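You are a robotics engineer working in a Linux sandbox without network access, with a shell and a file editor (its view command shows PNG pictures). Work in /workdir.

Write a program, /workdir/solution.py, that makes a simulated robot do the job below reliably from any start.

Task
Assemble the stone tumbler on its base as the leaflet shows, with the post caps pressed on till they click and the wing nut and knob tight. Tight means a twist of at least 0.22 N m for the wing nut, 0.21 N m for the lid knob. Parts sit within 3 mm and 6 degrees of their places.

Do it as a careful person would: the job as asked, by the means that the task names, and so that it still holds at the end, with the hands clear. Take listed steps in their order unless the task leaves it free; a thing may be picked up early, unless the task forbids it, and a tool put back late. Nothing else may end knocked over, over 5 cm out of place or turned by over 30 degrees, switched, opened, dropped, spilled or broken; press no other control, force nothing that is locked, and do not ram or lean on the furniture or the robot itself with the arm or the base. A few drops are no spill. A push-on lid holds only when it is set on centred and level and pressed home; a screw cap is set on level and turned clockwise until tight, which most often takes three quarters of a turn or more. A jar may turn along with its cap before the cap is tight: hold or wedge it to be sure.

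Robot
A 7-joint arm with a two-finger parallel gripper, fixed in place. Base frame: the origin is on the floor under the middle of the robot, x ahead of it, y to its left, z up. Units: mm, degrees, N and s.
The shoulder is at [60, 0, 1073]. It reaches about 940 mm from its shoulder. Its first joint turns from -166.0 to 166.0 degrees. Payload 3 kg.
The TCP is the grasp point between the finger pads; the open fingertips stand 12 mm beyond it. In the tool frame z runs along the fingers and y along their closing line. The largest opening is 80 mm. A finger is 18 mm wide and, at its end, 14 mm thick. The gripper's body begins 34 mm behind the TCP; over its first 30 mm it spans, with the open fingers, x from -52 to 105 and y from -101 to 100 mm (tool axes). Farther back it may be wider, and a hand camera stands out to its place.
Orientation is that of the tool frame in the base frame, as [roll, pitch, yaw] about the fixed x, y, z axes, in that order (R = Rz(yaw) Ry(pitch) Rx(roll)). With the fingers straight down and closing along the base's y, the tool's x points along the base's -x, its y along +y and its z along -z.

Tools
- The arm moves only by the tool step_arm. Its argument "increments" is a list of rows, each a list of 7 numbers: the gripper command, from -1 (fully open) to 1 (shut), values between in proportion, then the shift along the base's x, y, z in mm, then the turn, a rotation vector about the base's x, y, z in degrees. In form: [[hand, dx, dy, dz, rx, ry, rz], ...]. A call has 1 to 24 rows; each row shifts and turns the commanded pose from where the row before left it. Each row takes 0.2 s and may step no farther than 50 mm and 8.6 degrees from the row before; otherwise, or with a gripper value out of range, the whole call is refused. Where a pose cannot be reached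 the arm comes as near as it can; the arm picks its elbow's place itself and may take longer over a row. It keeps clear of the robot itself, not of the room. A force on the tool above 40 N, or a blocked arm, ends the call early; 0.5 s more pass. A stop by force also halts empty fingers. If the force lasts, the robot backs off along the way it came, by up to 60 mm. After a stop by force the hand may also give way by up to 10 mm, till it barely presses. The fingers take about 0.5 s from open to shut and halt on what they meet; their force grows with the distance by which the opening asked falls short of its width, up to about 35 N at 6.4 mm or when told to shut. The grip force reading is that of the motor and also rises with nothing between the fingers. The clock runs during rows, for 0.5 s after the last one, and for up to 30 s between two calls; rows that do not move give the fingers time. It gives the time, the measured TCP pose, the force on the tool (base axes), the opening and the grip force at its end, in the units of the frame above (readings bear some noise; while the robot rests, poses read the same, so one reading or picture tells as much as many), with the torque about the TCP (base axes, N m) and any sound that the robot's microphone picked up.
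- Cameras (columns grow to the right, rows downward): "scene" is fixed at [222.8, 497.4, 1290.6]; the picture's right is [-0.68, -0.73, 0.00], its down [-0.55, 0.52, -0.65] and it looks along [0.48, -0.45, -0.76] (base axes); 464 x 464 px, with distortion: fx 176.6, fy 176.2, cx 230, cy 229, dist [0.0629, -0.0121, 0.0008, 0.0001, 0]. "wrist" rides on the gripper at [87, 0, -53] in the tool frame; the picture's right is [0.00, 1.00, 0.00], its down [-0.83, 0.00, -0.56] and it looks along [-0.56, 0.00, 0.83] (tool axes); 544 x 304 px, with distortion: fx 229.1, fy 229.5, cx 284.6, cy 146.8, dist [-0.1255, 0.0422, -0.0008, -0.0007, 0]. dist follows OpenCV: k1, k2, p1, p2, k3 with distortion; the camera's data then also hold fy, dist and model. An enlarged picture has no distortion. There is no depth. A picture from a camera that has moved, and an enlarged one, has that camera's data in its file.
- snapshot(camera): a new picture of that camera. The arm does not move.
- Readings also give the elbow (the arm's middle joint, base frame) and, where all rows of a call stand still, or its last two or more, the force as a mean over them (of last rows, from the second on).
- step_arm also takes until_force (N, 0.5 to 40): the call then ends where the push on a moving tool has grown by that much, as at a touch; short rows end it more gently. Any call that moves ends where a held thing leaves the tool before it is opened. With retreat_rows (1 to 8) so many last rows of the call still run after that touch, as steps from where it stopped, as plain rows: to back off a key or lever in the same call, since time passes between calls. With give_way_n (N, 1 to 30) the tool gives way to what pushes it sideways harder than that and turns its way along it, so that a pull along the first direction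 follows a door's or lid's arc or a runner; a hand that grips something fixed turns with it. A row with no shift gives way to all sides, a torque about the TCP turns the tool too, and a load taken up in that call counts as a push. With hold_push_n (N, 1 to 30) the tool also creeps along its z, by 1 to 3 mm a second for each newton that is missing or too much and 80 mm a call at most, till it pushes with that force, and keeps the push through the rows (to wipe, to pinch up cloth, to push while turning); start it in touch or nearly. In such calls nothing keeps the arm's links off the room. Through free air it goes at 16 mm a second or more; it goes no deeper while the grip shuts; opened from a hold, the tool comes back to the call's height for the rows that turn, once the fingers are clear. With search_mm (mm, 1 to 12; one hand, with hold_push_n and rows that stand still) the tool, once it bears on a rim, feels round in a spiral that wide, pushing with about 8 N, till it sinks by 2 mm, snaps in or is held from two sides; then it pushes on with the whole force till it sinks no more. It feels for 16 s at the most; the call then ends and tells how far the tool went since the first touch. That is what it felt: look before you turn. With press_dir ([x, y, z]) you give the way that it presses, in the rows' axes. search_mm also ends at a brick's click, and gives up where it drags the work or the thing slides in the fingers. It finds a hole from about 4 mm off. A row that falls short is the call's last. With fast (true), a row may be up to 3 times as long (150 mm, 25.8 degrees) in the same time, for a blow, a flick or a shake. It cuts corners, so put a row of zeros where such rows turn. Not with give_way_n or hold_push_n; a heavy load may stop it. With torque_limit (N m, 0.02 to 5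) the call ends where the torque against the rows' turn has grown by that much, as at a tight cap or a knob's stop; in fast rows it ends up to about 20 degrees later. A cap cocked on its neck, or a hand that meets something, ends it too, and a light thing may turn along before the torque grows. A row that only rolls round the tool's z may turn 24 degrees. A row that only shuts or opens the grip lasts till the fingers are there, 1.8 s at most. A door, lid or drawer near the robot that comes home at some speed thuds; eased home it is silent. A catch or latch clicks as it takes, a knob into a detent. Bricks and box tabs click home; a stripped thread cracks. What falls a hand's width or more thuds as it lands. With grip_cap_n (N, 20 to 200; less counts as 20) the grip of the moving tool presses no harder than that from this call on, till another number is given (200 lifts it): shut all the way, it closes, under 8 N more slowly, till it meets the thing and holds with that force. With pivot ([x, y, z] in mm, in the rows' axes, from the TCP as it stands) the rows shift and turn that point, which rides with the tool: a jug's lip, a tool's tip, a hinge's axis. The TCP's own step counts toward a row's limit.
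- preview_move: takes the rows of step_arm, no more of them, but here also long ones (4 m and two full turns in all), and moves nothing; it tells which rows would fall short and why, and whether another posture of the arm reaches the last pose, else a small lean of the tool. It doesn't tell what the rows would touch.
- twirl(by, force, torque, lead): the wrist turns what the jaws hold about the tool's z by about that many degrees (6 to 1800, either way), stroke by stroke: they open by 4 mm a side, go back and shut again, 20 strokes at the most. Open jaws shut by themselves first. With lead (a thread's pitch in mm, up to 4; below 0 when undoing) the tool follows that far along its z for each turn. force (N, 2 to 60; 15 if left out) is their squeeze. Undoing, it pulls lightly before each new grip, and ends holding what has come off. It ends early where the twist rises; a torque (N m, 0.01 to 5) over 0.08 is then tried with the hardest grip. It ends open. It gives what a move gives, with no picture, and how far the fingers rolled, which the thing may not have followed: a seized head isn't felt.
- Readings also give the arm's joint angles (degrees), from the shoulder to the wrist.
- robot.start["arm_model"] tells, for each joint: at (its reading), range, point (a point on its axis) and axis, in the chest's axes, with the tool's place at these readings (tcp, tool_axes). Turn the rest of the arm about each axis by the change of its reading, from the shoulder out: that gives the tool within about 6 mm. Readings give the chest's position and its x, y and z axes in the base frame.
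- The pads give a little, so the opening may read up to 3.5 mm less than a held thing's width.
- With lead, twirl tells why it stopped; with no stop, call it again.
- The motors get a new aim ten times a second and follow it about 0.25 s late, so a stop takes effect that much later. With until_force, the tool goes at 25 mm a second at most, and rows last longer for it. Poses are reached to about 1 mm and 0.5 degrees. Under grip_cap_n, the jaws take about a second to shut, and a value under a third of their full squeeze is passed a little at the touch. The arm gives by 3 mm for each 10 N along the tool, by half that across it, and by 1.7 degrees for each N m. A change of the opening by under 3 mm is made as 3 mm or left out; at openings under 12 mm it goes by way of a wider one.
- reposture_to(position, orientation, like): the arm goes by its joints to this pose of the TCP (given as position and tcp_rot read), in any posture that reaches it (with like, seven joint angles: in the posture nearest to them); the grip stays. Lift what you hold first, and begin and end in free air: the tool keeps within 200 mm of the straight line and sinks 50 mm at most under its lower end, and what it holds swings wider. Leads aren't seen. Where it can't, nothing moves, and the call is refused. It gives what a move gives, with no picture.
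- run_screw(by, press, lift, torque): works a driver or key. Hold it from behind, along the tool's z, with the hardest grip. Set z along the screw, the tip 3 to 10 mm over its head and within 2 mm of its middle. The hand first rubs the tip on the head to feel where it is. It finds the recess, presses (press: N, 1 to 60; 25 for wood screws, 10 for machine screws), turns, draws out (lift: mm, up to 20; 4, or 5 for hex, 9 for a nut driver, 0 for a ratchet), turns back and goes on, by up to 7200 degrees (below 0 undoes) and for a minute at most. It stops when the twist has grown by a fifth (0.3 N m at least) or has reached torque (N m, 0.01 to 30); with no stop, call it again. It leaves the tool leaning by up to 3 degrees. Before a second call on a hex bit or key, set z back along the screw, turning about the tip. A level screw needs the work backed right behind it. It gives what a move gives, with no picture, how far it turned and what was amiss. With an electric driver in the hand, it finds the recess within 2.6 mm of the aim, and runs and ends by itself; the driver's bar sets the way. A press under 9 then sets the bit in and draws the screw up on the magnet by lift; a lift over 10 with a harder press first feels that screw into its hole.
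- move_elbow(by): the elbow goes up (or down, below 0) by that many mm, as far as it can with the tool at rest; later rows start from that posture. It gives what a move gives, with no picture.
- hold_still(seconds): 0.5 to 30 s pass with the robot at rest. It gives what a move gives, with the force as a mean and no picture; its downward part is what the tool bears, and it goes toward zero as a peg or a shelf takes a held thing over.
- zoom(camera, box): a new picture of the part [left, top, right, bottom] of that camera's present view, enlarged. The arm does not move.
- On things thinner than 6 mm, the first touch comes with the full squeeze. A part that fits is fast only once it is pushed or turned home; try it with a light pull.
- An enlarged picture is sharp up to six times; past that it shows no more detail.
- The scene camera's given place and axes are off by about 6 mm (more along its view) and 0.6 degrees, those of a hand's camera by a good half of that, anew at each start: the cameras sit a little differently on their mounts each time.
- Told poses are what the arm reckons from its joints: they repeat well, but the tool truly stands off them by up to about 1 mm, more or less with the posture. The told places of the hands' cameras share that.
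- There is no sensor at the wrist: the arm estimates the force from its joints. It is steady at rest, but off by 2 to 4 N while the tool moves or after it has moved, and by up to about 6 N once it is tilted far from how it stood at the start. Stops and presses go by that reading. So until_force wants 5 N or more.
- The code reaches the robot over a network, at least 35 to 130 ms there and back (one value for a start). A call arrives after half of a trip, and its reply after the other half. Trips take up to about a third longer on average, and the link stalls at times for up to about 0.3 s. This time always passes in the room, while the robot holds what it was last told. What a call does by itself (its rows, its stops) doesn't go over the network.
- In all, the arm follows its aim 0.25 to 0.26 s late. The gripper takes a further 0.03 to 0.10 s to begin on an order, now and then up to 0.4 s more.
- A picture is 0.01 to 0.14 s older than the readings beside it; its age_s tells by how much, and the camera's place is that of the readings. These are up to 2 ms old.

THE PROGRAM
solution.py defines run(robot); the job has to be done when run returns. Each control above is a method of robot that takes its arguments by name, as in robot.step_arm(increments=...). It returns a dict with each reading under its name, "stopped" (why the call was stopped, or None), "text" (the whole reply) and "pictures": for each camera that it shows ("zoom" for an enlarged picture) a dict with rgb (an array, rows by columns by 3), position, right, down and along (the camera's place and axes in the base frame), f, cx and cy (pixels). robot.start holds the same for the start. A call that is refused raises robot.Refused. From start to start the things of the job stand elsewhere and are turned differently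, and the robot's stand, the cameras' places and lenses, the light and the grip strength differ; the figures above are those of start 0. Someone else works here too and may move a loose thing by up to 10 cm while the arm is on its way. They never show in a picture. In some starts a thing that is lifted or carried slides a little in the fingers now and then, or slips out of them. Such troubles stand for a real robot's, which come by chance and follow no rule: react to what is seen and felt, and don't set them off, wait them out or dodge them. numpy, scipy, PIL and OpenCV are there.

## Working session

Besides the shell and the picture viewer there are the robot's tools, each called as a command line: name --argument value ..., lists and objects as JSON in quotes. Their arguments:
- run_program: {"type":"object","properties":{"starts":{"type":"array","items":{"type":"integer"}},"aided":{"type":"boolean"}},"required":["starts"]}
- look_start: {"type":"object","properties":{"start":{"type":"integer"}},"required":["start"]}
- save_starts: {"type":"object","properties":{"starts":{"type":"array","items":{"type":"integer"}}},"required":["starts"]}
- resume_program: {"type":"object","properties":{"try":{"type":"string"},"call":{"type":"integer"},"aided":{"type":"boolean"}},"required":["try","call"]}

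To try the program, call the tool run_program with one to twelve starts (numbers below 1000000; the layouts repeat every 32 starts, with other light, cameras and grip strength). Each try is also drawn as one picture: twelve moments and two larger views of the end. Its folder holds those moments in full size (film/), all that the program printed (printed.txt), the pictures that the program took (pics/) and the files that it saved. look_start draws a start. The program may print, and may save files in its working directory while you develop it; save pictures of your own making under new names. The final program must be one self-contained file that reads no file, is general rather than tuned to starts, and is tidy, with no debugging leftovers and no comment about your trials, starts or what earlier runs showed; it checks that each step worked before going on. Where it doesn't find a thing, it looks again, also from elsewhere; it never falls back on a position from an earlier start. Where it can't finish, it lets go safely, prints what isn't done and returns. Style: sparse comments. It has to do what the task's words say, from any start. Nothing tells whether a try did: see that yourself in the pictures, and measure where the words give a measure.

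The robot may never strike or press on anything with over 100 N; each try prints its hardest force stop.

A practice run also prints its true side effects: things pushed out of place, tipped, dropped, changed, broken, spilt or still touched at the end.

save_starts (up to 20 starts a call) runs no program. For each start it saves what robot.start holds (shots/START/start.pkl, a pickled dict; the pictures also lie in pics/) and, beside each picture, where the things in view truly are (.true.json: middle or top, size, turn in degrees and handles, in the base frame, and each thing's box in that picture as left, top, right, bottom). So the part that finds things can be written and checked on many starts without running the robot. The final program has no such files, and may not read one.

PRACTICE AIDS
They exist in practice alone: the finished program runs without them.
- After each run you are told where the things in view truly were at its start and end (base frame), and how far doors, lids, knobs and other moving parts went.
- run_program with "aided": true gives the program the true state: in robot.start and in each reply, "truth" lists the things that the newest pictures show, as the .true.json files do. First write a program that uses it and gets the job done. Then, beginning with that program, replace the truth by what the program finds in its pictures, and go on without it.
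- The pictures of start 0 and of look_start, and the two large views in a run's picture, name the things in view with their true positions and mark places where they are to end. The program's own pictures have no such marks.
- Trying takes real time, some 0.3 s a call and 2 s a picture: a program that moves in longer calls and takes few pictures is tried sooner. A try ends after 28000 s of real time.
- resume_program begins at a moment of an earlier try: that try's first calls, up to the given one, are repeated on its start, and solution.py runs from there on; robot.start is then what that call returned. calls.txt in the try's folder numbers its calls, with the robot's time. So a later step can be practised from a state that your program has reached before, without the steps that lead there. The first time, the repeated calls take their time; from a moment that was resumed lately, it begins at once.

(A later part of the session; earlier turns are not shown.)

View /workdir/v.png

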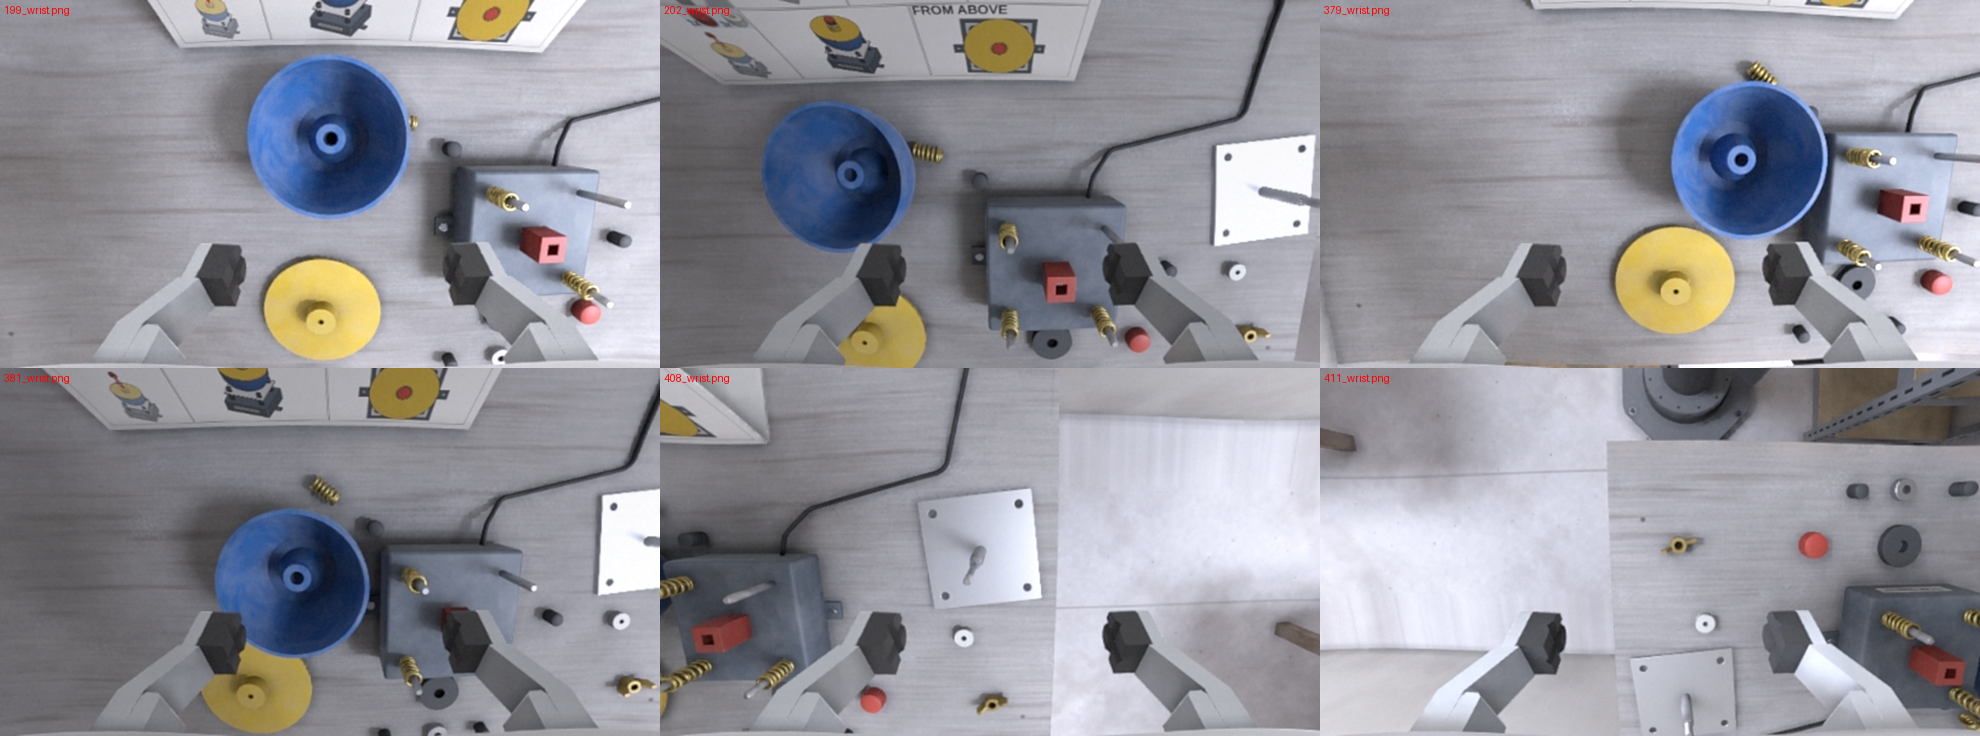

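```bash
cd /workdir; ls; wc -l p*.py final.py
```

```text
__pycache__
bak1
bases.py
build.sh
collect.py
core.py
data
dbg.py
dev.py
devrun.py
dry.py
ed.py
exp.py
final.py
ik.py
lay.py
load.py
m1.py
m2.py
m3.py
m4.py
m5.py
m6.py
meas.py
mont.py
o1.txt
off.py
ov.py
p1_geom.py
p2_vision.py
p3_arm.py
p4_find.py
p5_plan.py
p6_job.py
pics
rep.py
res.py
runs
shots
solution.py
start0
t1.py
t10.py
t11.py
t12.py
t13.py
t14.py
t15.py
t2.py
t20.py
t21.py
t22.py
t23.py
t24.py
t25.py
t26.py
t3.py
t30.py
t31.py
t32.py
t33.py
t34.py
t35.py
t36.py
t37.py
t38.py
t39.py
t4.py
t41.py
t42.py
t43.py
t44.py
t45.py
t46.py
t5.py
t6.py
t7.py
t8.py
t9.py
v.png
v1.png
vers
   300 p1_geom.py
   184 p2_vision.py
   180 p3_arm.py
   188 p4_find.py
   405 p5_plan.py
   656 p6_job.py
  1881 final.py
  3794 total
```

```bash
cd /workdir; cat p1_geom.py p2_vision.py
```

```text
"""Assembles the stone tumbler: finds the parts by their outlines and stacks them in the leaflet's order."""
from collections import Counter
from contextlib import suppress
from functools import cache, cached_property, reduce
from itertools import product
from typing import NamedTuple

import cv2
import numpy as np
from scipy.optimize import least_squares
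from scipy.spatial import ConvexHull, KDTree
from scipy.spatial.transform import Rotation

TABLE = 730.0
SHOULDER = np.array([60.0, 0.0, 1073.0])


class Trouble(Exception):
    """A step did not work."""


# ---------------------------------------------------------------- poses (4 x 4; mm, degrees)

def twist(move=(0, 0, 0), turn=(0, 0, 0)):
    pose = np.eye(4)
    pose[:3, :3] = Rotation.from_rotvec(turn, degrees=True).as_matrix()
    pose[:3, 3] = move
    return pose


def untwist(pose):
    return np.r_[pose[:3, 3], Rotation.from_matrix(pose[:3, :3]).as_rotvec(degrees=True)]


def frame(x=0.0, y=0.0, z=0.0, yaw=0.0):
    return twist((x, y, z), (0, 0, yaw))


def apply(pose, points):
    return np.asarray(points, float) @ pose[:3, :3].T + pose[:3, 3]


def inv(pose):
    return np.linalg.inv(pose)


def unit(v):
    return v / np.maximum(np.linalg.norm(v, axis=-1, keepdims=True), 1e-9)


def wrap(angle, period=360.0):
    return (angle + period / 2) % period - period / 2


def heading(v):
    return np.degrees(np.arctan2(v[..., 1], v[..., 0]))


def azimuth(point):
    return heading(np.asarray(point)[..., :2] - SHOULDER[:2])


def apart(a, b):
    return np.linalg.norm(a[:2, 3] - b[:2, 3])


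def span(reach, step):
    return np.arange(-int(reach / step), int(reach / step) + 1) * float(step)


DOWN = np.diag([-1.0, 1.0, -1.0, 1.0])


def hand_pose(point, yaw, tilt=0.0):
    """Fingers down; at yaw 0 the camera is on the -x side, and a positive tilt raises it."""
    return frame(*point, yaw) @ DOWN @ twist(turn=(0, tilt, 0))


def yaw_of(tool):
    r = tool @ DOWN
    return np.degrees(np.arctan2(r[..., 1, 0] - r[..., 0, 1], r[..., 0, 0] + r[..., 1, 1]))


# ---------------------------------------------------------------- shapes

class Lathe:
    """A solid of revolution; the profile runs anticlockwise in (r, z), and bends by over `crease` degrees show."""

    def __init__(self, profile, at=(0, 0, 0), crease=32):
        self.profile = np.array(profile, float)
        self.at = np.r_[at, 0.0][:3]
        self.run = np.roll(self.profile, -1, 0) - self.profile
        self.normal = unit(self.run[:, ::-1] * (1, -1))
        self.sharp = (self.normal * np.roll(self.normal, 1, 0)).sum(1) < np.cos(np.radians(crease))
        size = (self.profile.max(0) * 10 + 12).astype(int)
        mask = np.zeros(size[::-1], np.uint8)
        cv2.fillPoly(mask, [np.round(self.profile * 10 + (0, 5)).astype(np.int32)], 1)
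        self.mask = cv2.erode(mask, np.ones((5, 5))) > 0

    def contains(self, points):
        p = points - self.at
        col = np.minimum(np.hypot(p[..., 0], p[..., 1]) * 10 + 0.5, self.mask.shape[1] - 1)
        row = np.clip(p[..., 2] * 10 + 5.5, 0, self.mask.shape[0] - 1)
        return self.mask[row.astype(int), col.astype(int)]

    def skin(self, step):
        rings = np.vstack([np.linspace(p, p + d, int(np.hypot(*d) / step) + 2) for p, d in zip(self.profile, self.run)])
        return np.vstack([circle(r, z, n=int(2 * np.pi * r / step) + 1) for r, z in rings]) + self.at

    def edges(self, eye, step):
        eye = eye - self.at
        rho, toward = np.hypot(eye[0], eye[1]) + 1e-6, np.arctan2(eye[1], eye[0])
        for i, ((r, z), (dr, dz), (nr, nz)) in enumerate(zip(self.profile, self.run, self.normal)):
            if r > 0:
                a = np.linspace(0, 2 * np.pi, max(12, int(2 * np.pi * r / step)), endpoint=False)
                front = [n[0] * (rho * np.cos(a - toward) - r) + n[1] * (eye[2] - z) > 0
                         for n in self.normal[[i - 1, i]]]
                a = a[front[0] | front[1] if self.sharp[i] else front[0] ^ front[1]]
                yield (self.at + np.c_[r * np.cos(a), r * np.sin(a), z + 0 * a],
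                       np.c_[-np.sin(a), np.cos(a), 0 * a])
            if nr > 0.05 and abs(r + nz / nr * (z - eye[2])) < rho:
                side = np.arccos((r + nz / nr * (z - eye[2])) / rho)
                for a in (toward - side, toward + side):
                    out = np.array([np.cos(a), np.sin(a), 0])
                    start = self.at + r * out + (0, 0, z)
                    yield along(start, start + dr * out + (0, 0, dz), step)


class Hull:
    """The convex hull of some points."""

    def __init__(self, points):
        hull = ConvexHull(points)
        self.corners = hull.points[hull.vertices]
        self.planes = np.unique(hull.equations.round(4), axis=0)
        self.lines = []
        for f, others in enumerate(hull.neighbors):
            for k, g in enumerate(others):
                normals = hull.equations[[f, g], :3]
                if f < g and normals[0] @ normals[1] < 0.9999:
                    self.lines.append((*hull.points[np.delete(hull.simplices[f], k)], normals))

    def contains(self, points):
        return (points @ self.planes[:, :3].T + self.planes[:, 3]).max(-1) < -0.15

    def skin(self, step):
        axes = [np.linspace(a, b, int((b - a) / step) + 2) for a, b in zip(self.corners.min(0), self.corners.max(0))]
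        points = np.stack(np.meshgrid(*axes), -1).reshape(-1, 3)
        depth = reduce(np.maximum, (points @ plane[:3] + plane[3] for plane in self.planes))
        points = points[np.abs(depth) < step / 2]
        beyond = points @ self.planes[:, :3].T + self.planes[:, 3]
        faces = points - beyond.max(1, keepdims=True) * self.planes[beyond.argmax(1), :3]
        return np.vstack([faces, self.corners, *(along(a, b, step)[0] for a, b, _ in self.lines)])

    def edges(self, eye, step):
        for a, b, normals in self.lines:
            front = normals @ (eye - a) > 0
            if front[0] != front[1] or (front[0] and normals[0] @ normals[1] < 0.92):
                yield along(a, b, step)


class Wire:
    """Lines without a body."""

    def __init__(self, lines):
        self.lines = np.array(lines, float)

    def contains(self, points):
        return np.zeros(points.shape[:-1], bool)

    def edges(self, eye, step):
        for a, b in self.lines:
            yield along(a, b, min(step, np.linalg.norm(b - a)))


class Opening(Wire):
    """Something cut out of a solid; only its rim is drawn."""

    def __init__(self, solid, rim):
        super().__init__(list(zip(rim, np.roll(rim, 1, 0))))
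        self.contains = solid.contains


def along(a, b, step):
    n = int(np.linalg.norm(b - a) / step + 0.5)
    return a + (np.arange(n)[:, None] + 0.5) / max(n, 1) * (b - a), np.tile(unit(b - a), (n, 1))


class Shape:
    def __init__(self, solids, openings=()):
        self.solids, self.openings = solids, openings

    def contains(self, points):
        inside = np.any([s.contains(points) for s in self.solids], 0)
        for opening in self.openings:
            inside &= ~opening.contains(points)
        return inside

    @cache
    def skin(self, step):
        return np.vstack([s.skin(step) for s in self.solids])

    def edges(self, eye, step):
        pieces = [e for s in (*self.solids, *self.openings) for e in s.edges(eye, step)]
        return np.vstack([p for p, _ in pieces]), np.vstack([t for _, t in pieces])


class Tipped:
    """A shape that has fallen over by that angle, its top toward x."""

    def __init__(self, shape, angle):
        turn = twist(turn=(0, angle, 0)) @ frame(yaw=90)
        points = apply(turn, shape.skin(2.5))
        low, high = points.min(0), points.max(0)
        self.shape, self.pose = shape, frame(-(low[0] + high[0]) / 2, 0, -low[2]) @ turn

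    def contains(self, points):
        return self.shape.contains(apply(inv(self.pose), points))

    def skin(self, step):
        return apply(self.pose, self.shape.skin(step))

    def edges(self, eye, step):
        points, tangents = self.shape.edges(apply(inv(self.pose), eye), step)
        return apply(self.pose, points), tangents @ self.pose[:3, :3].T


def square(half, z):
    return [(half, half, z), (-half, half, z), (-half, -half, z), (half, -half, z)]


def circle(r, z, at=(0, 0), n=16):
    a = np.arange(n) * 2 * np.pi / n
    return np.c_[at[0] + r * np.cos(a), at[1] + r * np.sin(a), z + 0 * a]


def box(xs, ys, zs):
    return Hull(list(product(xs, ys, zs)))


def ring(outer, inner, height, bevel=0.7):
    return Lathe([(inner, 0), (outer - bevel, 0), (outer, bevel), (outer, height - bevel),
                  (outer - bevel, height), (inner, height)])


def rounded_block(half, height, r):
    arc = np.radians([0, 22.5, 45, 67.5, 90])
    ball = [(np.cos(a) * np.cos(b), np.sin(a) * np.cos(b), np.sin(b)) for a in arc for b in arc]
    corner = np.array(ball) * r + (half - r, half - r, height / 2 - r)
    return Hull(np.vstack([corner * s for s in product((1, -1), repeat=3)]) + (0, 0, height / 2))


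POSTS = [p[:2] for p in square(50, 0)]
POST_TOP, SHAFT_TOP, ROD_TOP = 103.0, 68.0, 129.0
WING = [(8, 2), (14, 2), (22, 9), (21, 18.8), (15, 18.8), (8, 12)]
ROD = [(0, 4), (6.8, 4), (6.8, 51), (4.8, 53), (4.8, 70.5), (2.8, 72.5), (2.8, 114), (2.95, 114),
       (2.95, 127.8), (1.95, ROD_TOP), (0, ROD_TOP)]

SHAPES = {
    'base': Shape([rounded_block(75, 50, 5), Hull(square(5, 50) + square(5, 65) + square(3.5, SHAFT_TOP))] +
                  [Lathe([(0, 50), (4, 50), (4, 100), (2.5, POST_TOP), (0, POST_TOP)], p) for p in POSTS]),
    'spring': Shape([Lathe([(6.3, 0.5), (8.2, 0.5), (9, 2), (9, 32), (8.2, 33.5), (6.3, 33.5)], crease=120)]),
    'coupling': Shape([Hull(square(13.85, 0) + square(13.85, 32.9))],
                      [Opening(Hull(square(5.9, -1) + square(5.9, 34)), square(5.6, 33))]),
    'platform': Shape([Hull(square(65.9, 0) + square(65.9, 4)), Lathe(ROD)],
                      [Opening(Lathe([(0, 0), (5.3, 0), (5.3, 5), (0, 5)], p), circle(5.1, 4, p)) for p in POSTS]),
    'cap': Shape([Lathe([(4.2, 0), (8.9, 0), (8.9, 17), (8.2, 18.8), (6.5, 20), (0, 20), (0, 14), (4.2, 14)],
                        crease=60)]),
    'cushion': Shape([ring(27, 7.65, 10)]),
    'bowl': Shape([Lathe([(7.4, 0), (40, 0), (58, 14), (69, 32), (73.6, 52), (73.6, 75), (69.7, 75), (69.7, 52),
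                          (65, 33), (55, 17), (38, 4), (27, 4), (15, 40), (7.4, 40)])]),
    'spacer': Shape([ring(14, 5.5, 10)]),
    'nut': Shape([ring(9.6, 5.25, 12)] + [Hull([(s * r, y, z) for r, z in WING for y in (-2, 2)]) for s in (1, -1)]),
    'lid': Shape([Lathe([(3.4, 0), (69, 0), (69, 6), (75, 6), (75, 10), (18, 10), (18, 28), (3.4, 28)])]),
    'washer': Shape([ring(12, 3.5, 10)]),
    'knob': Shape([Lathe([(3.3, 0), (15.5, 0), (15.5, 11), (15, 15.3), (14.2, 17), (12.5, 18), (0, 18),
                          (0, 14), (3.3, 14)], crease=60)]),
}
SHAPES.update({f'lying {kind}': Tipped(SHAPES[kind], 90)
               for kind in ('spring', 'coupling', 'cap', 'spacer', 'nut', 'washer', 'knob')})
SHAPES.update({f'upturned {kind}': Tipped(SHAPES[kind], 180) for kind in ('cap', 'nut', 'knob')})


@cache
def finger_shape(gap):
    solids = []
    for s in (1, -1):
        y = gap / 2
        solids.append(box((-9.5, 9.5), (s * (y - 0.5), s * (y + 15)), (-7, 12.7)))
        solids.append(Hull([(x, s * (y + dy), z) for x in (-11, 11) for dy, z in
                            ((6, -6), (16, -5), (27, -24), (27, -42), (8, -42), (9, -24))]))
    return Shape(solids)


def pad_lines(gap):
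    """The crisp edges of the fingertips."""
    x, top, tip = 8.8, -5.8, 9.3
    lines = np.array([[(x, 1.5, tip), (x, 13.2, tip)], [(x, 1.5, top), (x, 8.5, top)], [(-x, 1.5, top), (-x, 7.5, top)],
                      *([(x, y, top + 1), (x, y, tip - 1)] for y in (9.46, 14.26))]) + (0, gap / 2, 0)
    return Shape([Wire(lines), Wire(lines * (1, -1, 1))])


# ---------------------------------------------------------------- pictures

class View:
    """A picture with its camera; `hidden_by` lists the (shape, pose) pairs that ride with the camera."""

    def __init__(self, picture, mount=np.eye(4), hidden_by=()):
        u, _, v = np.linalg.svd(np.c_[picture['right'], picture['down'], picture['along']])
        self.told = np.r_[np.c_[u @ v, picture['position']], [[0, 0, 0, 1]]]
        self.pose = self.told @ mount
        self.focal = np.array([picture['f'], picture.get('fy', picture['f'])])
        self.centre = np.array([picture['cx'], picture['cy']])
        self.dist = np.array(picture.get('dist', np.zeros(5)), float)
        self.rgb = np.asarray(picture['rgb'])
        self.size = np.array(self.rgb.shape[1::-1])
        self.hidden_by = list(hidden_by)

    @property
    def eye(self):
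        return self.pose[:3, 3]

    def project(self, points):
        q = (points - self.eye) @ self.pose[:3, :3]
        xy = q[..., :2] / np.maximum(q[..., 2:], 1e-3)
        if self.dist.any():
            k1, k2, p1, p2, k3 = self.dist
            x, y = np.clip(xy[..., 0], -2.5, 2.5), np.clip(xy[..., 1], -2.5, 2.5)
            r = x * x + y * y
            gain = 1 + r * (k1 + r * (k2 + r * k3))
            xy = np.where((r < 5)[..., None], np.stack([x * gain + 2 * p1 * x * y + p2 * (r + 2 * x * x),
                                                        y * gain + p1 * (r + 2 * y * y) + 2 * p2 * x * y], -1), 99)
        return self.centre + self.focal * xy

    def within(self, uv, margin=3):
        return ((uv >= margin) & (uv < self.size - 1 - margin)).all(-1)

    def box(self, points):
        uv = np.clip(self.project(np.asarray(points)), 0, self.size)
        half = np.maximum((uv.max(0) - uv.min(0)) / 2, self.size / 12)
        middle = np.clip((uv.max(0) + uv.min(0)) / 2, half, self.size - half)
        return [float(v) for v in (*(middle - half), *(middle + half))]

    def scale(self, point):
        """Pixels per mm at that point."""
        return self.focal[0] / max((point - self.eye) @ self.pose[:3, 2], 20)

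    @cached_property
    def tones(self):
        """Log brightness, red against green, and green against blue."""
        r, g, b = cv2.split(np.log(cv2.GaussianBlur(self.rgb.astype(np.float32), (0, 0), 0.8) + 8))
        return cv2.merge([(r + g + b) / 3, r - g, g - b])

    @cached_property
    def clear(self):
        """1 where the fingers don't hide the scene, else 0."""
        mask = np.ones(self.rgb.shape[:2], np.float32)
        for shape, pose in self.hidden_by:
            for solid in shape.solids:
                corners = self.project(apply(pose, solid.corners)).round().astype(np.int32)
                cv2.fillConvexPoly(mask, cv2.convexHull(corners), 0)
        return mask


def sample(image, uv):
    uv = uv.astype(np.float32)
    return cv2.remap(image, uv[..., 0], uv[..., 1], cv2.INTER_LINEAR, borderMode=cv2.BORDER_REPLICATE)


def slopes(tones, blur=0.0):
    """Gradients as complex numbers, in units of what bare surfaces show."""
    if blur > 0.3:
        tones = cv2.GaussianBlur(tones, (0, 0), blur)
    g = cv2.Scharr(tones, cv2.CV_32F, 1, 0) + 1j * cv2.Scharr(tones, cv2.CV_32F, 0, 1)
    size = np.linalg.norm(g[::3, ::3], axis=-1)
    return g / (2.5 * np.median(size[size > 0]) + 0.01)


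def edge_field(tones, blur=0.0):
    """Edge direction as a doubled angle, of length 0 (no edge) to 1."""
    g = slopes(tones, blur)
    return (g * g).sum(-1) / ((np.abs(g) ** 2).sum(-1) + 1)


RAY_STEPS = np.r_[0.5, 1, 1.6, 2.3, np.arange(3, 30, 1.5), np.arange(30, 150, 3)]


def in_sight(points, eye, blockers):
    rays = points[:, None] + unit(eye - points)[:, None] * RAY_STEPS[:, None]
    seen = np.ones(len(points), bool)
    for shape, pose in blockers:
        seen[seen] = ~shape.contains(apply(inv(pose), rays[seen])).any(1)
    return seen


def outline(shape, pose, view, blockers=(), count=300):
    """Points and directions (base frame) of the edges that this view should show."""
    eye = apply(inv(pose), view.eye)
    length = 3.0 * view.within(view.project(apply(pose, shape.edges(eye, 3.0)[0]))).sum()
    step = max(length / count, 1.5 / view.scale(pose[:3, 3]))
    points, tangents = shape.edges(eye, step)
    points, tangents = apply(pose, points), tangents @ pose[:3, :3].T
    keep = view.within(view.project(points))
    keep[keep] = in_sight(points[keep], view.eye, [(shape, pose), *view.hidden_by, *blockers])
    return points[keep], tangents[keep]


def best_match(shape, poses, views, blockers=(), step=1.0):
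    """The pose whose outline lies best on the pictures' edges; the poses lie about `step` mm apart."""
    poses = np.array(poses)
    middle = poses[len(poses) // 2]
    scores, total = np.zeros(len(poses)), 1
    for view in views:
        points, tangents = outline(shape, middle, view, blockers, 200)
        if len(points) < 10:
            continue
        field = edge_field(view.tones, 0.45 * step * view.scale(points.mean(0)))
        field = cv2.merge([field.real, field.imag])
        ends = [apply(inv(middle), p) for p in (points, points + 0.1 * tangents)]
        a, b = (view.project(p @ poses[:, :3, :3].transpose(0, 2, 1) + poses[:, None, :3, 3]) for p in ends)
        t, f = unit(b - a), sample(field, a)
        agree = f[..., 0] * (t[..., 1] ** 2 - t[..., 0] ** 2) - 2 * f[..., 1] * t[..., 0] * t[..., 1]
        scores += (agree * view.within(a)).sum(1)
        total += len(points)
    return poses[scores.argmax()], scores.max() / total


def edge_candidates(view, points, tangents, reach):
    """Edges across each outline point: their offsets (px), their strengths, and the outline's normals."""
    uv = view.project(points)
    t = unit(view.project(points + 0.1 * tangents) - uv)
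    normals = t[:, ::-1] * (1, -1)
    s = span(reach + 1, 0.5)
    g = slopes(view.tones)
    line = uv[:, None] + s[:, None] * normals[:, None]
    across = sum(sample(part, line + k * t[:, None]) * normals[:, None, axis, None]
                 for axis, part in enumerate((g.real.copy(), g.imag.copy())) for k in (-2, 0, 2))
    size = np.linalg.norm(across, axis=-1) / 3
    a, b, c = size[:, :-2], size[:, 1:-1], size[:, 2:]
    offsets = s[1:-1] + 0.25 * np.clip((a - c) / np.minimum(a - 2 * b + c, -1e-6), -2, 2)
    return offsets, ((b > a) & (b >= c)) * b * b / (b * b + 1), normals


class Fit:
    """Pulls a shape's outline onto the edges in some views.

    The pose may shift and turn in the axes of `about`, by roughly `freedom` (three mm, three degrees).
    `quality` is the share of the outline that then lies on an edge.
    """

    def __init__(self, shape, pose, views, freedom, about=None, blockers=(), reach=1.5, count=500):
        about = pose if about is None else about
        prior = np.diag(1 / np.maximum(freedom, 1e-4) ** 2)
        nudges = [about @ twist(e[:3], e[3:]) @ inv(about) for e in 0.01 * np.eye(6)]
        self.pose, self.quality, self.information, self.points = pose, 0.0, prior, 0
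        x = np.zeros(6)
        for width in (reach, reach / 2, reach / 4):
            rows = []
            for view in views:
                points, tangents = outline(shape, self.pose, view, blockers, count)
                if len(points) >= 10:
                    px = max(width * view.scale(points.mean(0)), 1.5)
                    offsets, strengths, normals = edge_candidates(view, points, tangents, 2 * px)
                    uv = view.project(points)
                    rates = np.array([((view.project(apply(n, points)) - uv) * normals).sum(1) for n in nudges]).T * 100
                    rows.append((offsets, strengths, rates, px))
            if not rows:
                return
            dx = np.zeros(6)
            for shrink in np.repeat([0.7, 0.5, 0.35], 4):
                self.information, pull = prior.copy(), -prior @ x
                for offsets, strengths, rates, px in rows:
                    sigma = max(shrink * px, 0.7)
                    w = strengths * np.exp(-0.5 * ((offsets - (rates @ dx)[:, None]) / sigma) ** 2)
                    mass = w.sum(1)
                    weight = mass / (mass + 0.3) / (4 * sigma ** 2)
                    self.information += (rates.T * weight) @ rates
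                    pull += (rates.T * weight) @ ((w * offsets).sum(1) / (mass + 1e-9))
                dx = np.linalg.solve(self.information, pull)
            x += dx
            self.pose = about @ twist(x[:3], x[3:]) @ inv(about) @ pose
        hits = np.concatenate([(s * np.exp(-0.5 * ((o - (r @ dx)[:, None]) / max(1.0, 0.6 * px)) ** 2)).max(1)
                               for o, s, r, px in rows])
        self.quality, self.points = hits.mean(), len(hits)
```

```bash
cd /workdir; cat p3_arm.py p4_find.py
```

```text
# ---------------------------------------------------------------- the arm

YAW_RANGE = (-108.0, 198.0)
STRIDE = 45.0
UPPER_ARM, LOWER_ARM, FLANGE, LINK_RADIUS = 326.6, 392.8, 207.0, 55.0
FOREARM = np.array([(0, -5), (0, 35), (0, 75), (50, 72), (100, 62), (150, 45), (200, 22),
                    *product(range(50, 400, 50), [0])])


def unwound(yaw, point):
    """The yaw, counted so that the last joint stays within its travel at that point."""
    middle = azimuth(point) + np.mean(YAW_RANGE)
    return middle + wrap(yaw - middle)


def raised(pose, dz):
    return frame(z=dz) @ pose


class Linkage:
    """The arm's joints, which get from pose to pose with the least turning that will do."""

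    def __init__(self, start):
        model, chest = start['arm_model'], np.array(start['chest position'])
        self.zero, self.limits = np.array(model['at']), np.array(model['range']).T
        self.points, self.axes = model['point'] + chest, unit(np.array(model['axis']))
        turn = Rotation.from_matrix(np.array(model['tool_axes']).T)
        self.tool = twist(model['tcp'] + chest, turn.as_rotvec(degrees=True))

    def place(self, angles):
        """The tool's pose, a point on each joint's axis, and these axes."""
        moved, points, axes = np.eye(4), [], []
        for point, axis, turn in zip(self.points, self.axes, Rotation.from_rotvec(
                self.axes * (angles - self.zero)[:, None], degrees=True).as_matrix()):
            points.append(apply(moved, point))
            axes.append(moved[:3, :3] @ axis)
            moved = moved @ np.vstack([np.c_[turn, point - turn @ point], (0, 0, 0, 1)])
        return moved @ self.tool, np.array(points), np.array(axes)

    def step(self, angles, goal, swivel=0.0):
        """The angles at a pose nearby; `swivel` swings the elbow to the right on top of that."""
        for push in (swivel, 0):
            tool, points, axes = self.place(angles)
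            rates = np.c_[np.cross(axes, tool[:3, 3] - points) / 1000, axes].T
            error = np.r_[np.degrees((goal - tool)[:3, 3] / 1000), untwist(goal @ inv(tool))[3:]]
            idle = np.linalg.svd(rates)[2][-1]
            elbow, wrist = points[[3, 5]] - SHOULDER
            leftward = np.cross(elbow, wrist) @ (idle[:3] @ np.cross(axes[:3], elbow))
            turns = rates.T @ np.linalg.solve(rates @ rates.T + 1e-4 * np.eye(6), error)
            angles = np.clip(angles + turns - push * np.sign(leftward) * idle, *self.limits)
        return angles

    def foresee(self, angles, poses):
        """The angles at each pose, balls that cover wrist and forearm, and how far to the left the elbow ends."""
        track, balls = [], []
        for pose in poses:
            angles = self.step(angles, pose)
            tool, points, axes = self.place(angles)
            track.append(angles)
            balls += [(apply(tool, (0, 0, -FLANGE)) + points[5]) / 2, *(points[5] + FOREARM @ [-axes[4], axes[5]])]
        elbow, wrist = points[[3, 5]] - SHOULDER
        return np.array(track), np.array(balls), elbow @ unit(np.cross((0, 0, 1), wrist))


class Arm:
    """`pose` and `aim` are those of the fingers, which stand `offset` off the told TCP."""

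    def __init__(self, robot):
        self.robot, self.grip, self.heard = robot, -1.0, ''
        self.mount = self.offset = np.eye(4)
        self.linkage = Linkage(robot.start)
        self.read(robot.start)
        self.aim = self.pose
        self.lens = robot.start['pictures']['wrist']
        self.bracket = inv(self.pose) @ View(self.lens).told

    def read(self, reply):
        self.reply = reply
        turn = Rotation.from_euler('xyz', reply['tcp_rot'], degrees=True)
        self.pose = twist(reply['position'], turn.as_rotvec(degrees=True)) @ self.offset
        self.gap, self.angles = reply['finger_gap'], np.array(reply['joint angles'])
        self.force = np.array(reply.get('mean force', reply['ft_force']))
        self.heard += str(reply.get('heard', ''))
        self.stopped = reply['stopped'] or next((key for key in reply if key.startswith('out of reach')), None)

    def adjust(self, mount, offset):
        self.mount, self.offset = mount, offset
        self.pose, self.aim, self.bracket = self.pose @ offset, self.aim @ offset, inv(offset) @ self.bracket

    @property
    def point(self):
        return self.pose[:3, 3]

    def follow(self, poses, rest=1, **options):
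        """Commands these poses, one after the other. False if the arm stopped on the way."""
        rows = []
        for pose in poses:
            shift, turn = ((pose - self.aim) @ inv(self.offset))[:3, 3], untwist(pose @ inv(self.aim))[3:]
            n = int(max(np.linalg.norm(shift) / 49.5, np.linalg.norm(turn) / 8.5)) + 1
            rows += [[self.grip, *(shift / n).tolist(), *(turn / n).tolist()]] * n
            self.aim = pose
        rows += [[self.grip] + [0.0] * 6] * rest
        for first in range(0, len(rows), 24):
            self.read(self.robot.step_arm(increments=rows[first:first + 24], **options))
            if self.stopped:
                self.aim = self.pose
                if 'blocked' in self.stopped:
                    raise Trouble('the arm is blocked')
                return False
        return True

    def line(self, start, goal, step=STRIDE, turn_step=8.2):
        """Poses along a straight line, the yaw going the way that the last joint allows."""
        yaws = [unwound(yaw_of(p), p[:3, 3]) for p in (start, goal)]
        leans = [untwist(frame(yaw=-y) @ p @ DOWN)[3:] for y, p in zip(yaws, (start, goal))]
        turn = abs(yaws[1] - yaws[0]) + np.linalg.norm(leans[1] - leans[0])
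        n = int(np.ceil(max(np.linalg.norm(goal[:3, 3] - start[:3, 3]) / step, turn / turn_step, 0.01)))
        shares = np.arange(1, n + 1) / n
        if n > 2 and step > 10:
            shares = np.r_[0.4 / n, shares[:-1], 1 - 0.4 / n, 1]
        return [frame(*((1 - s) * start[:3, 3] + s * goal[:3, 3]), (1 - s) * yaws[0] + s * yaws[1])
                @ twist(turn=(1 - s) * leans[0] + s * leans[1]) @ DOWN for s in shares]

    def path(self, *goals, step=STRIDE):
        poses = []
        for goal in goals:
            poses += self.line(poses[-1] if poses else self.aim, goal, step)
        return poses

    def move(self, *goals, step=STRIDE, rest=2, **options):
        return self.follow(self.path(*goals, step=step), rest, **options)

    def go(self, *goals, **options):
        if not self.move(*goals, **options):
            raise Trouble(f'the arm stopped on its way: {self.stopped}')

    def creep(self, goal, force):
        """Goes slowly down to the goal; False if something holds the hand up twice."""
        return any(self.move(goal, step=step, until_force=force) or self.point[2] < goal[2, 3] + 1 for step in (4, 2))

    def use(self, control, **options):
        """Calls a control that moves the arm by itself."""
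        self.read(getattr(self.robot, control)(**options))
        self.aim = self.pose

    def settle(self, goal, tolerance):
        """Takes out what friction leaves between the tool and the goal."""
        for _ in range(3):
            error = goal[:3, 3] - self.point
            turn = untwist(goal @ inv(self.pose))[3:]
            if max(np.linalg.norm(error[:2]), abs(error[2]) / 2, np.abs(turn).max() / 1.5) < tolerance:
                break
            aim = twist(turn=0.6 * turn) @ self.aim
            aim[:3, 3] = self.aim[:3, 3] + 0.8 * error
            if not self.move(aim, rest=1):
                break

    def open_to(self, gap):
        self.grip = float(np.clip(1 - gap / 40, -1, 1))
        self.follow([], 3)

    def camera(self, tool=None):
        return (self.pose if tool is None else tool) @ self.bracket @ self.mount

    def view(self, picture):
        view = View(picture, self.mount)
        view.tool, view.gap = view.told @ inv(self.bracket), self.gap
        view.hidden_by = [(finger_shape(round(self.gap)), view.tool)]
        return view

    def snapshot(self):
        return self.view(self.robot.snapshot(camera='wrist')['pictures']['wrist'])

    def zoom(self, points):
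        """An enlarged picture that holds these points."""
        view = View(self.lens)
        view.pose = self.camera()
        return self.view(self.robot.zoom(camera='wrist', box=view.box(points))['pictures']['zoom'])


# ---------------------------------------------------------------- finding things

class Look(NamedTuple):
    """How a kind of thing is told: a top face (height, inner and outer radius) and its tone against the table."""
    face: tuple
    tone: tuple
    spread: tuple
    period: float = 0


LOOKS = {
    'base': Look((47, 15, 65), (-0.3, -0.1, -0.1), (0.5, 0.05, 0.05), 90),
    'spring': Look((32, 5, 9), (-0.1, 0.1, 0.42), (0.45, 0.08, 0.18)),
    'coupling': Look((33, 8, 13), (0, 0.67, 0.07), (0.45, 0.25, 0.12), 90),
    'platform': Look((4, 20, 60), (0.3, -0.02, -0.01), (1.0, 0.06, 0.08), 90),
    'cap': Look((19, 0, 7), (-0.55, -0.03, -0.03), (0.28, 0.06, 0.06)),
    'cushion': Look((10, 10, 25), (-0.55, -0.04, -0.03), (0.25, 0.06, 0.06)),
    'bowl': Look((75, 20, 72), (-0.6, -0.36, -0.45), (0.6, 0.15, 0.18)),
    'spacer': Look((10, 7, 13), (0.2, -0.02, -0.02), (0.6, 0.06, 0.08)),
    'nut': Look((12, 6, 9), (-0.1, 0.11, 0.38), (0.45, 0.08, 0.18), 180),
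    'lid': Look((10, 25, 70), (0, 0.15, 0.73), (0.4, 0.08, 0.25)),
    'washer': Look((10, 5, 11), (0.4, -0.01, 0.02), (0.22, 0.06, 0.06)),
    'knob': Look((17, 0, 13), (-0.2, 0.7, 0.06), (0.45, 0.25, 0.12)),
}
LOOKS.update({form: LOOKS[form.split()[1]]._replace(face=face, period=period) for form, face, period in (
    ('lying spring', (15, 0, 8), 180), ('lying coupling', (27.7, 0, 13), 180), ('lying cap', (15, 0, 8), 360),
    ('lying spacer', (21, 0, 5), 180), ('lying nut', (15, 0, 7), 360), ('lying washer', (19, 0, 5), 180),
    ('lying knob', (23, 0, 8), 360), ('upturned cap', (20, 5, 9), 0), ('upturned nut', (19, 6, 9), 180),
    ('upturned knob', (18, 7, 15), 0))})


def likeness(look, contrast):
    return np.exp(-0.5 * (((contrast - look.tone) / look.spread) ** 2).sum(-1))


@cache
def stencil(kind, yaw, step):
    """The outline of the top face, as weights for an edge field."""
    points, tangents = SHAPES[kind].edges(np.array([0.01, 0.02, 1e4]), step / 2)
    keep = np.abs(points[:, 2] - LOOKS[kind].face[0]) < 8
    turn = np.exp(1j * np.radians(yaw))
    cells, tangents = (turn * (v[keep, 0] + 1j * v[keep, 1]) for v in (points / step, tangents))
    n = int(np.abs(cells).max()) + 2
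    weights = np.zeros((2 * n + 1, 2 * n + 1), np.complex64)
    np.add.at(weights, (np.round(cells.imag).astype(int) + n, np.round(cells.real).astype(int) + n), -tangents ** 2)
    return weights / len(cells)


def ground_tone(tones, size):
    middle, gain = np.median(tones[::4, ::4], (0, 1)), np.float32([60, 250, 250])
    coarse = np.clip((tones[::2, ::2] - middle) * gain + 128.5, 0, 255).astype(np.uint8)
    coarse = cv2.medianBlur(coarse, int(size / 4) * 2 + 1).astype(np.float32)
    return cv2.resize((coarse - 128) / gain + middle, tones.shape[1::-1])


def likely_places(kind, views, middle, reach, count):
    """Poses within `reach` (along x and y) of `middle` where the top face seems to show."""
    look = LOOKS[kind]
    z, inner, outer = look.face
    step = 1.25 if outer < 20 else 2.0 if outer < 50 else 3.0
    x, y = np.meshgrid(span(reach[0] + 2 * outer, step), span(reach[1] + 2 * outer, step))
    face = apply(middle, np.stack([x, y, z + 0 * x], -1))
    r = np.hypot(*np.meshgrid(span(outer, step), span(outer, step)))
    patch = np.float32((r >= inner) & (r <= outer))
    yaws = np.arange(0, look.period, 240 / outer if outer > 20 else 15) if look.period else [0]
    field, colour, weights = 0, 0, 0.1
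    for view in views:
        uv = view.project(face)
        tones = sample(view.tones, uv)
        weight = sample(view.clear, uv) * view.within(uv) * (0.05 + unit(view.eye - face)[..., 2] ** 6)
        like = likeness(look, tones - ground_tone(tones, (5 * outer + 20) / step))
        field = field + weight * edge_field(tones, 0.7)
        colour, weights = colour + weight * like, weights + weight
    edges = np.array([sum(cv2.filter2D(np.float32(part(field / weights)), -1, part(stencil(kind, yaw, step)).copy())
                          for part in (np.real, np.imag)) for yaw in yaws])
    score = (edges.max(0) + 0.05) * cv2.filter2D(colour / weights, -1, patch / patch.sum())
    score[(np.abs(x) > reach[0]) | (np.abs(y) > reach[1])] = 0
    places = []
    while len(places) < count and score.max() > 0.02:
        i = np.unravel_index(score.argmax(), score.shape)
        places.append((middle @ frame(x[i], y[i], 0, yaws[edges[:, i[0], i[1]].argmax()]), score[i]))
        score[np.hypot(x - x[i], y - y[i]) < 1.2 * outer + 5] = 0
    return places


def around(pose, reach, step, yaws=(0,), lifts=(0,)):
    return [pose @ frame(x, y, z, yaw) for x in span(reach, step) for y in span(reach, step)
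            for z in lifts for yaw in yaws]


def colour_match(kind, pose, views, blockers=()):
    look = LOOKS[kind]
    z, inner, outer = look.face
    face = apply(pose, np.vstack([circle(r, z + 1) for r in np.linspace(inner + 0.5, outer - 0.5, 3)]))
    ground = apply(pose, np.vstack([circle(outer * k + 10, z, n=30) for k in (1.2, 1.8, 2.4)]))
    likes = []
    for view in views:
        uv = view.project(face[in_sight(face, view.eye, [*view.hidden_by, *blockers])])
        tones = [sample(view.tones, p[None, view.within(p)])[0]
                 for p in (uv, view.project(ground)) if view.within(p).sum() > 10]
        if len(tones) == 2:
            likes.append(likeness(look, np.median(tones[0], 0) - np.median(tones[1], 0)))
    return np.mean(likes) if likes else 0.0


def identify(kind, pose, views, blockers=(), reach=2.5, step=1.25):
    """The best pose near this one for a thing that stands on the table, and how well the views bear it out."""
    shape, look = SHAPES[kind], LOOKS[kind]
    views = [v for v in views if v.within(v.project(apply(pose, (0, 0, look.face[0]))))]
    views = sorted(views, key=lambda v: -unit(v.eye - pose[:3, 3])[2])[:4]
    turn = np.degrees(step / (look.face[2] + 6))
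    yaws = span(max(2.1 * turn, 2), turn) if look.period else (0,)
    pose, score = best_match(shape, around(pose, reach, step, yaws), views, blockers, step)
    return pose, score, colour_match(kind, pose, views, blockers)


def forms(kind):
    return [form for form in LOOKS if form.split()[-1] == kind]


def attitude(form, place, views, blockers):
    """The best pose of this form anywhere near the place, turned in any way, and its score."""
    shape, period = SHAPES[form], LOOKS[form].period
    rough = sorted((best_match(shape, around(place @ frame(yaw=yaw), 12, 2), views, blockers, 2)
                    for yaw in np.arange(0, period or 1, 15)), key=lambda match: -match[1])
    matches = []
    for pose, _ in rough[:4]:
        poses = around(pose, 2.4, 0.6, span(9 * bool(period), 3))
        each = [best_match(shape, poses, [view], blockers, 0.6) for view in views]
        matches.append((max(each, key=lambda match: match[1])[0], np.mean([score for _, score in each if score] or 0)))
    return max(matches, key=lambda match: match[1])


def crossing(poses, views):
    """The last pose, shifted to where the views' bearings on the thing cross."""
    across = np.array([unit((pose[:2, 3] - view.eye[:2])[::-1] * (1, -1)) for pose, view in zip(poses, views)])
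    misses = [line @ (pose - poses[-1])[:2, 3] for line, pose in zip(across, poses)]
    return frame(*np.linalg.solve(across.T @ across + 0.02 * np.eye(2), across.T @ misses)) @ poses[-1]


def sight_fingers(view):
    """The fingers' true place in the frame of the told tool pose."""
    shape = pad_lines(view.gap)
    poses = around(view.tool, 2.4, 0.4, lifts=span(3.2, 0.4))
    fit = Fit(shape, best_match(shape, poses, [view], step=0.4)[0], [view], (2, 2, 2, 0, 0, 0), reach=0.5)
    return (inv(view.tool) @ fit.pose)[:3, 3]


def calibrate(views, base, finger_views):
    """The hand camera's mounting, the fingers' offset and the base's pose that best explain these views."""
    shape, fingers, nearby = SHAPES['base'], [], around(base, 16, 2, span(3, 1.5))

    def matches(mount):
        for view in views:
            view.pose = view.told @ mount
        return [best_match(shape, nearby, [view], step=2) for view in views]

    mount = max((frame(z=z) for z in span(24, 3)), key=lambda mount: sum(score for _, score in matches(mount)))
    poses = [pose for pose, _ in matches(mount)]
    for first in (True, False):
        sightings = []
        for view, pose in zip(views, poses):
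            view.pose = view.told @ mount
            fit = Fit(shape, pose if first else base, [view], (8, 8, 8, 2, 2, 3), reach=2 if first else 1, count=900)
            log('  basefit', untwist(inv(base) @ fit.pose), fit.quality)  #DBG
            spread = np.linalg.inv(fit.information) + np.diag([0.15, 0.15, 0.3, 0.1, 0.1, 0.05]) ** 2
            sightings.append((inv(fit.pose) @ view.pose, view.told, np.linalg.cholesky(np.linalg.inv(spread)).T))
        for view in [] if first else finger_views:
            view.pose, view.hidden_by = view.told @ mount, []
            fingers.append((apply(inv(view.pose) @ view.tool, sight_fingers(view)), inv(view.tool) @ view.told))

        def offsets(mount):
            return np.array([apply(bracket @ mount, seen) for seen, bracket in fingers]).reshape(-1, 3)

        def misfit(x):
            mount = twist(x[:3], x[3:6])
            errors = [weight @ untwist(seen @ inv(told @ mount) @ frame(*x[6:])) for seen, told, weight in sightings]
            return np.r_[np.concatenate(errors), (offsets(mount) / (1, 1, 0.15)).ravel(),
                         x[:3] / (8, 8, 14), x[3:6] / 0.6, (x[8] - TABLE) / (0.05 if first else 0.7)]

        result = least_squares(misfit, np.r_[untwist(mount), base[:3, 3], heading(base[:2, 0])], loss='soft_l1')
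        mount, base = twist(result.x[:3], result.x[3:6]), frame(*result.x[6:])
        log('cal', result.x, np.abs(result.fun).max(), np.sqrt((result.fun ** 2).mean()), offsets(mount).ravel())  #DBG
    if np.mean(result.fun ** 2) > 4:
        raise Trouble('the pictures of the base do not agree')
    return mount, frame(*offsets(mount).mean(0)[:2].clip(-1.2, 1.2)), base
```

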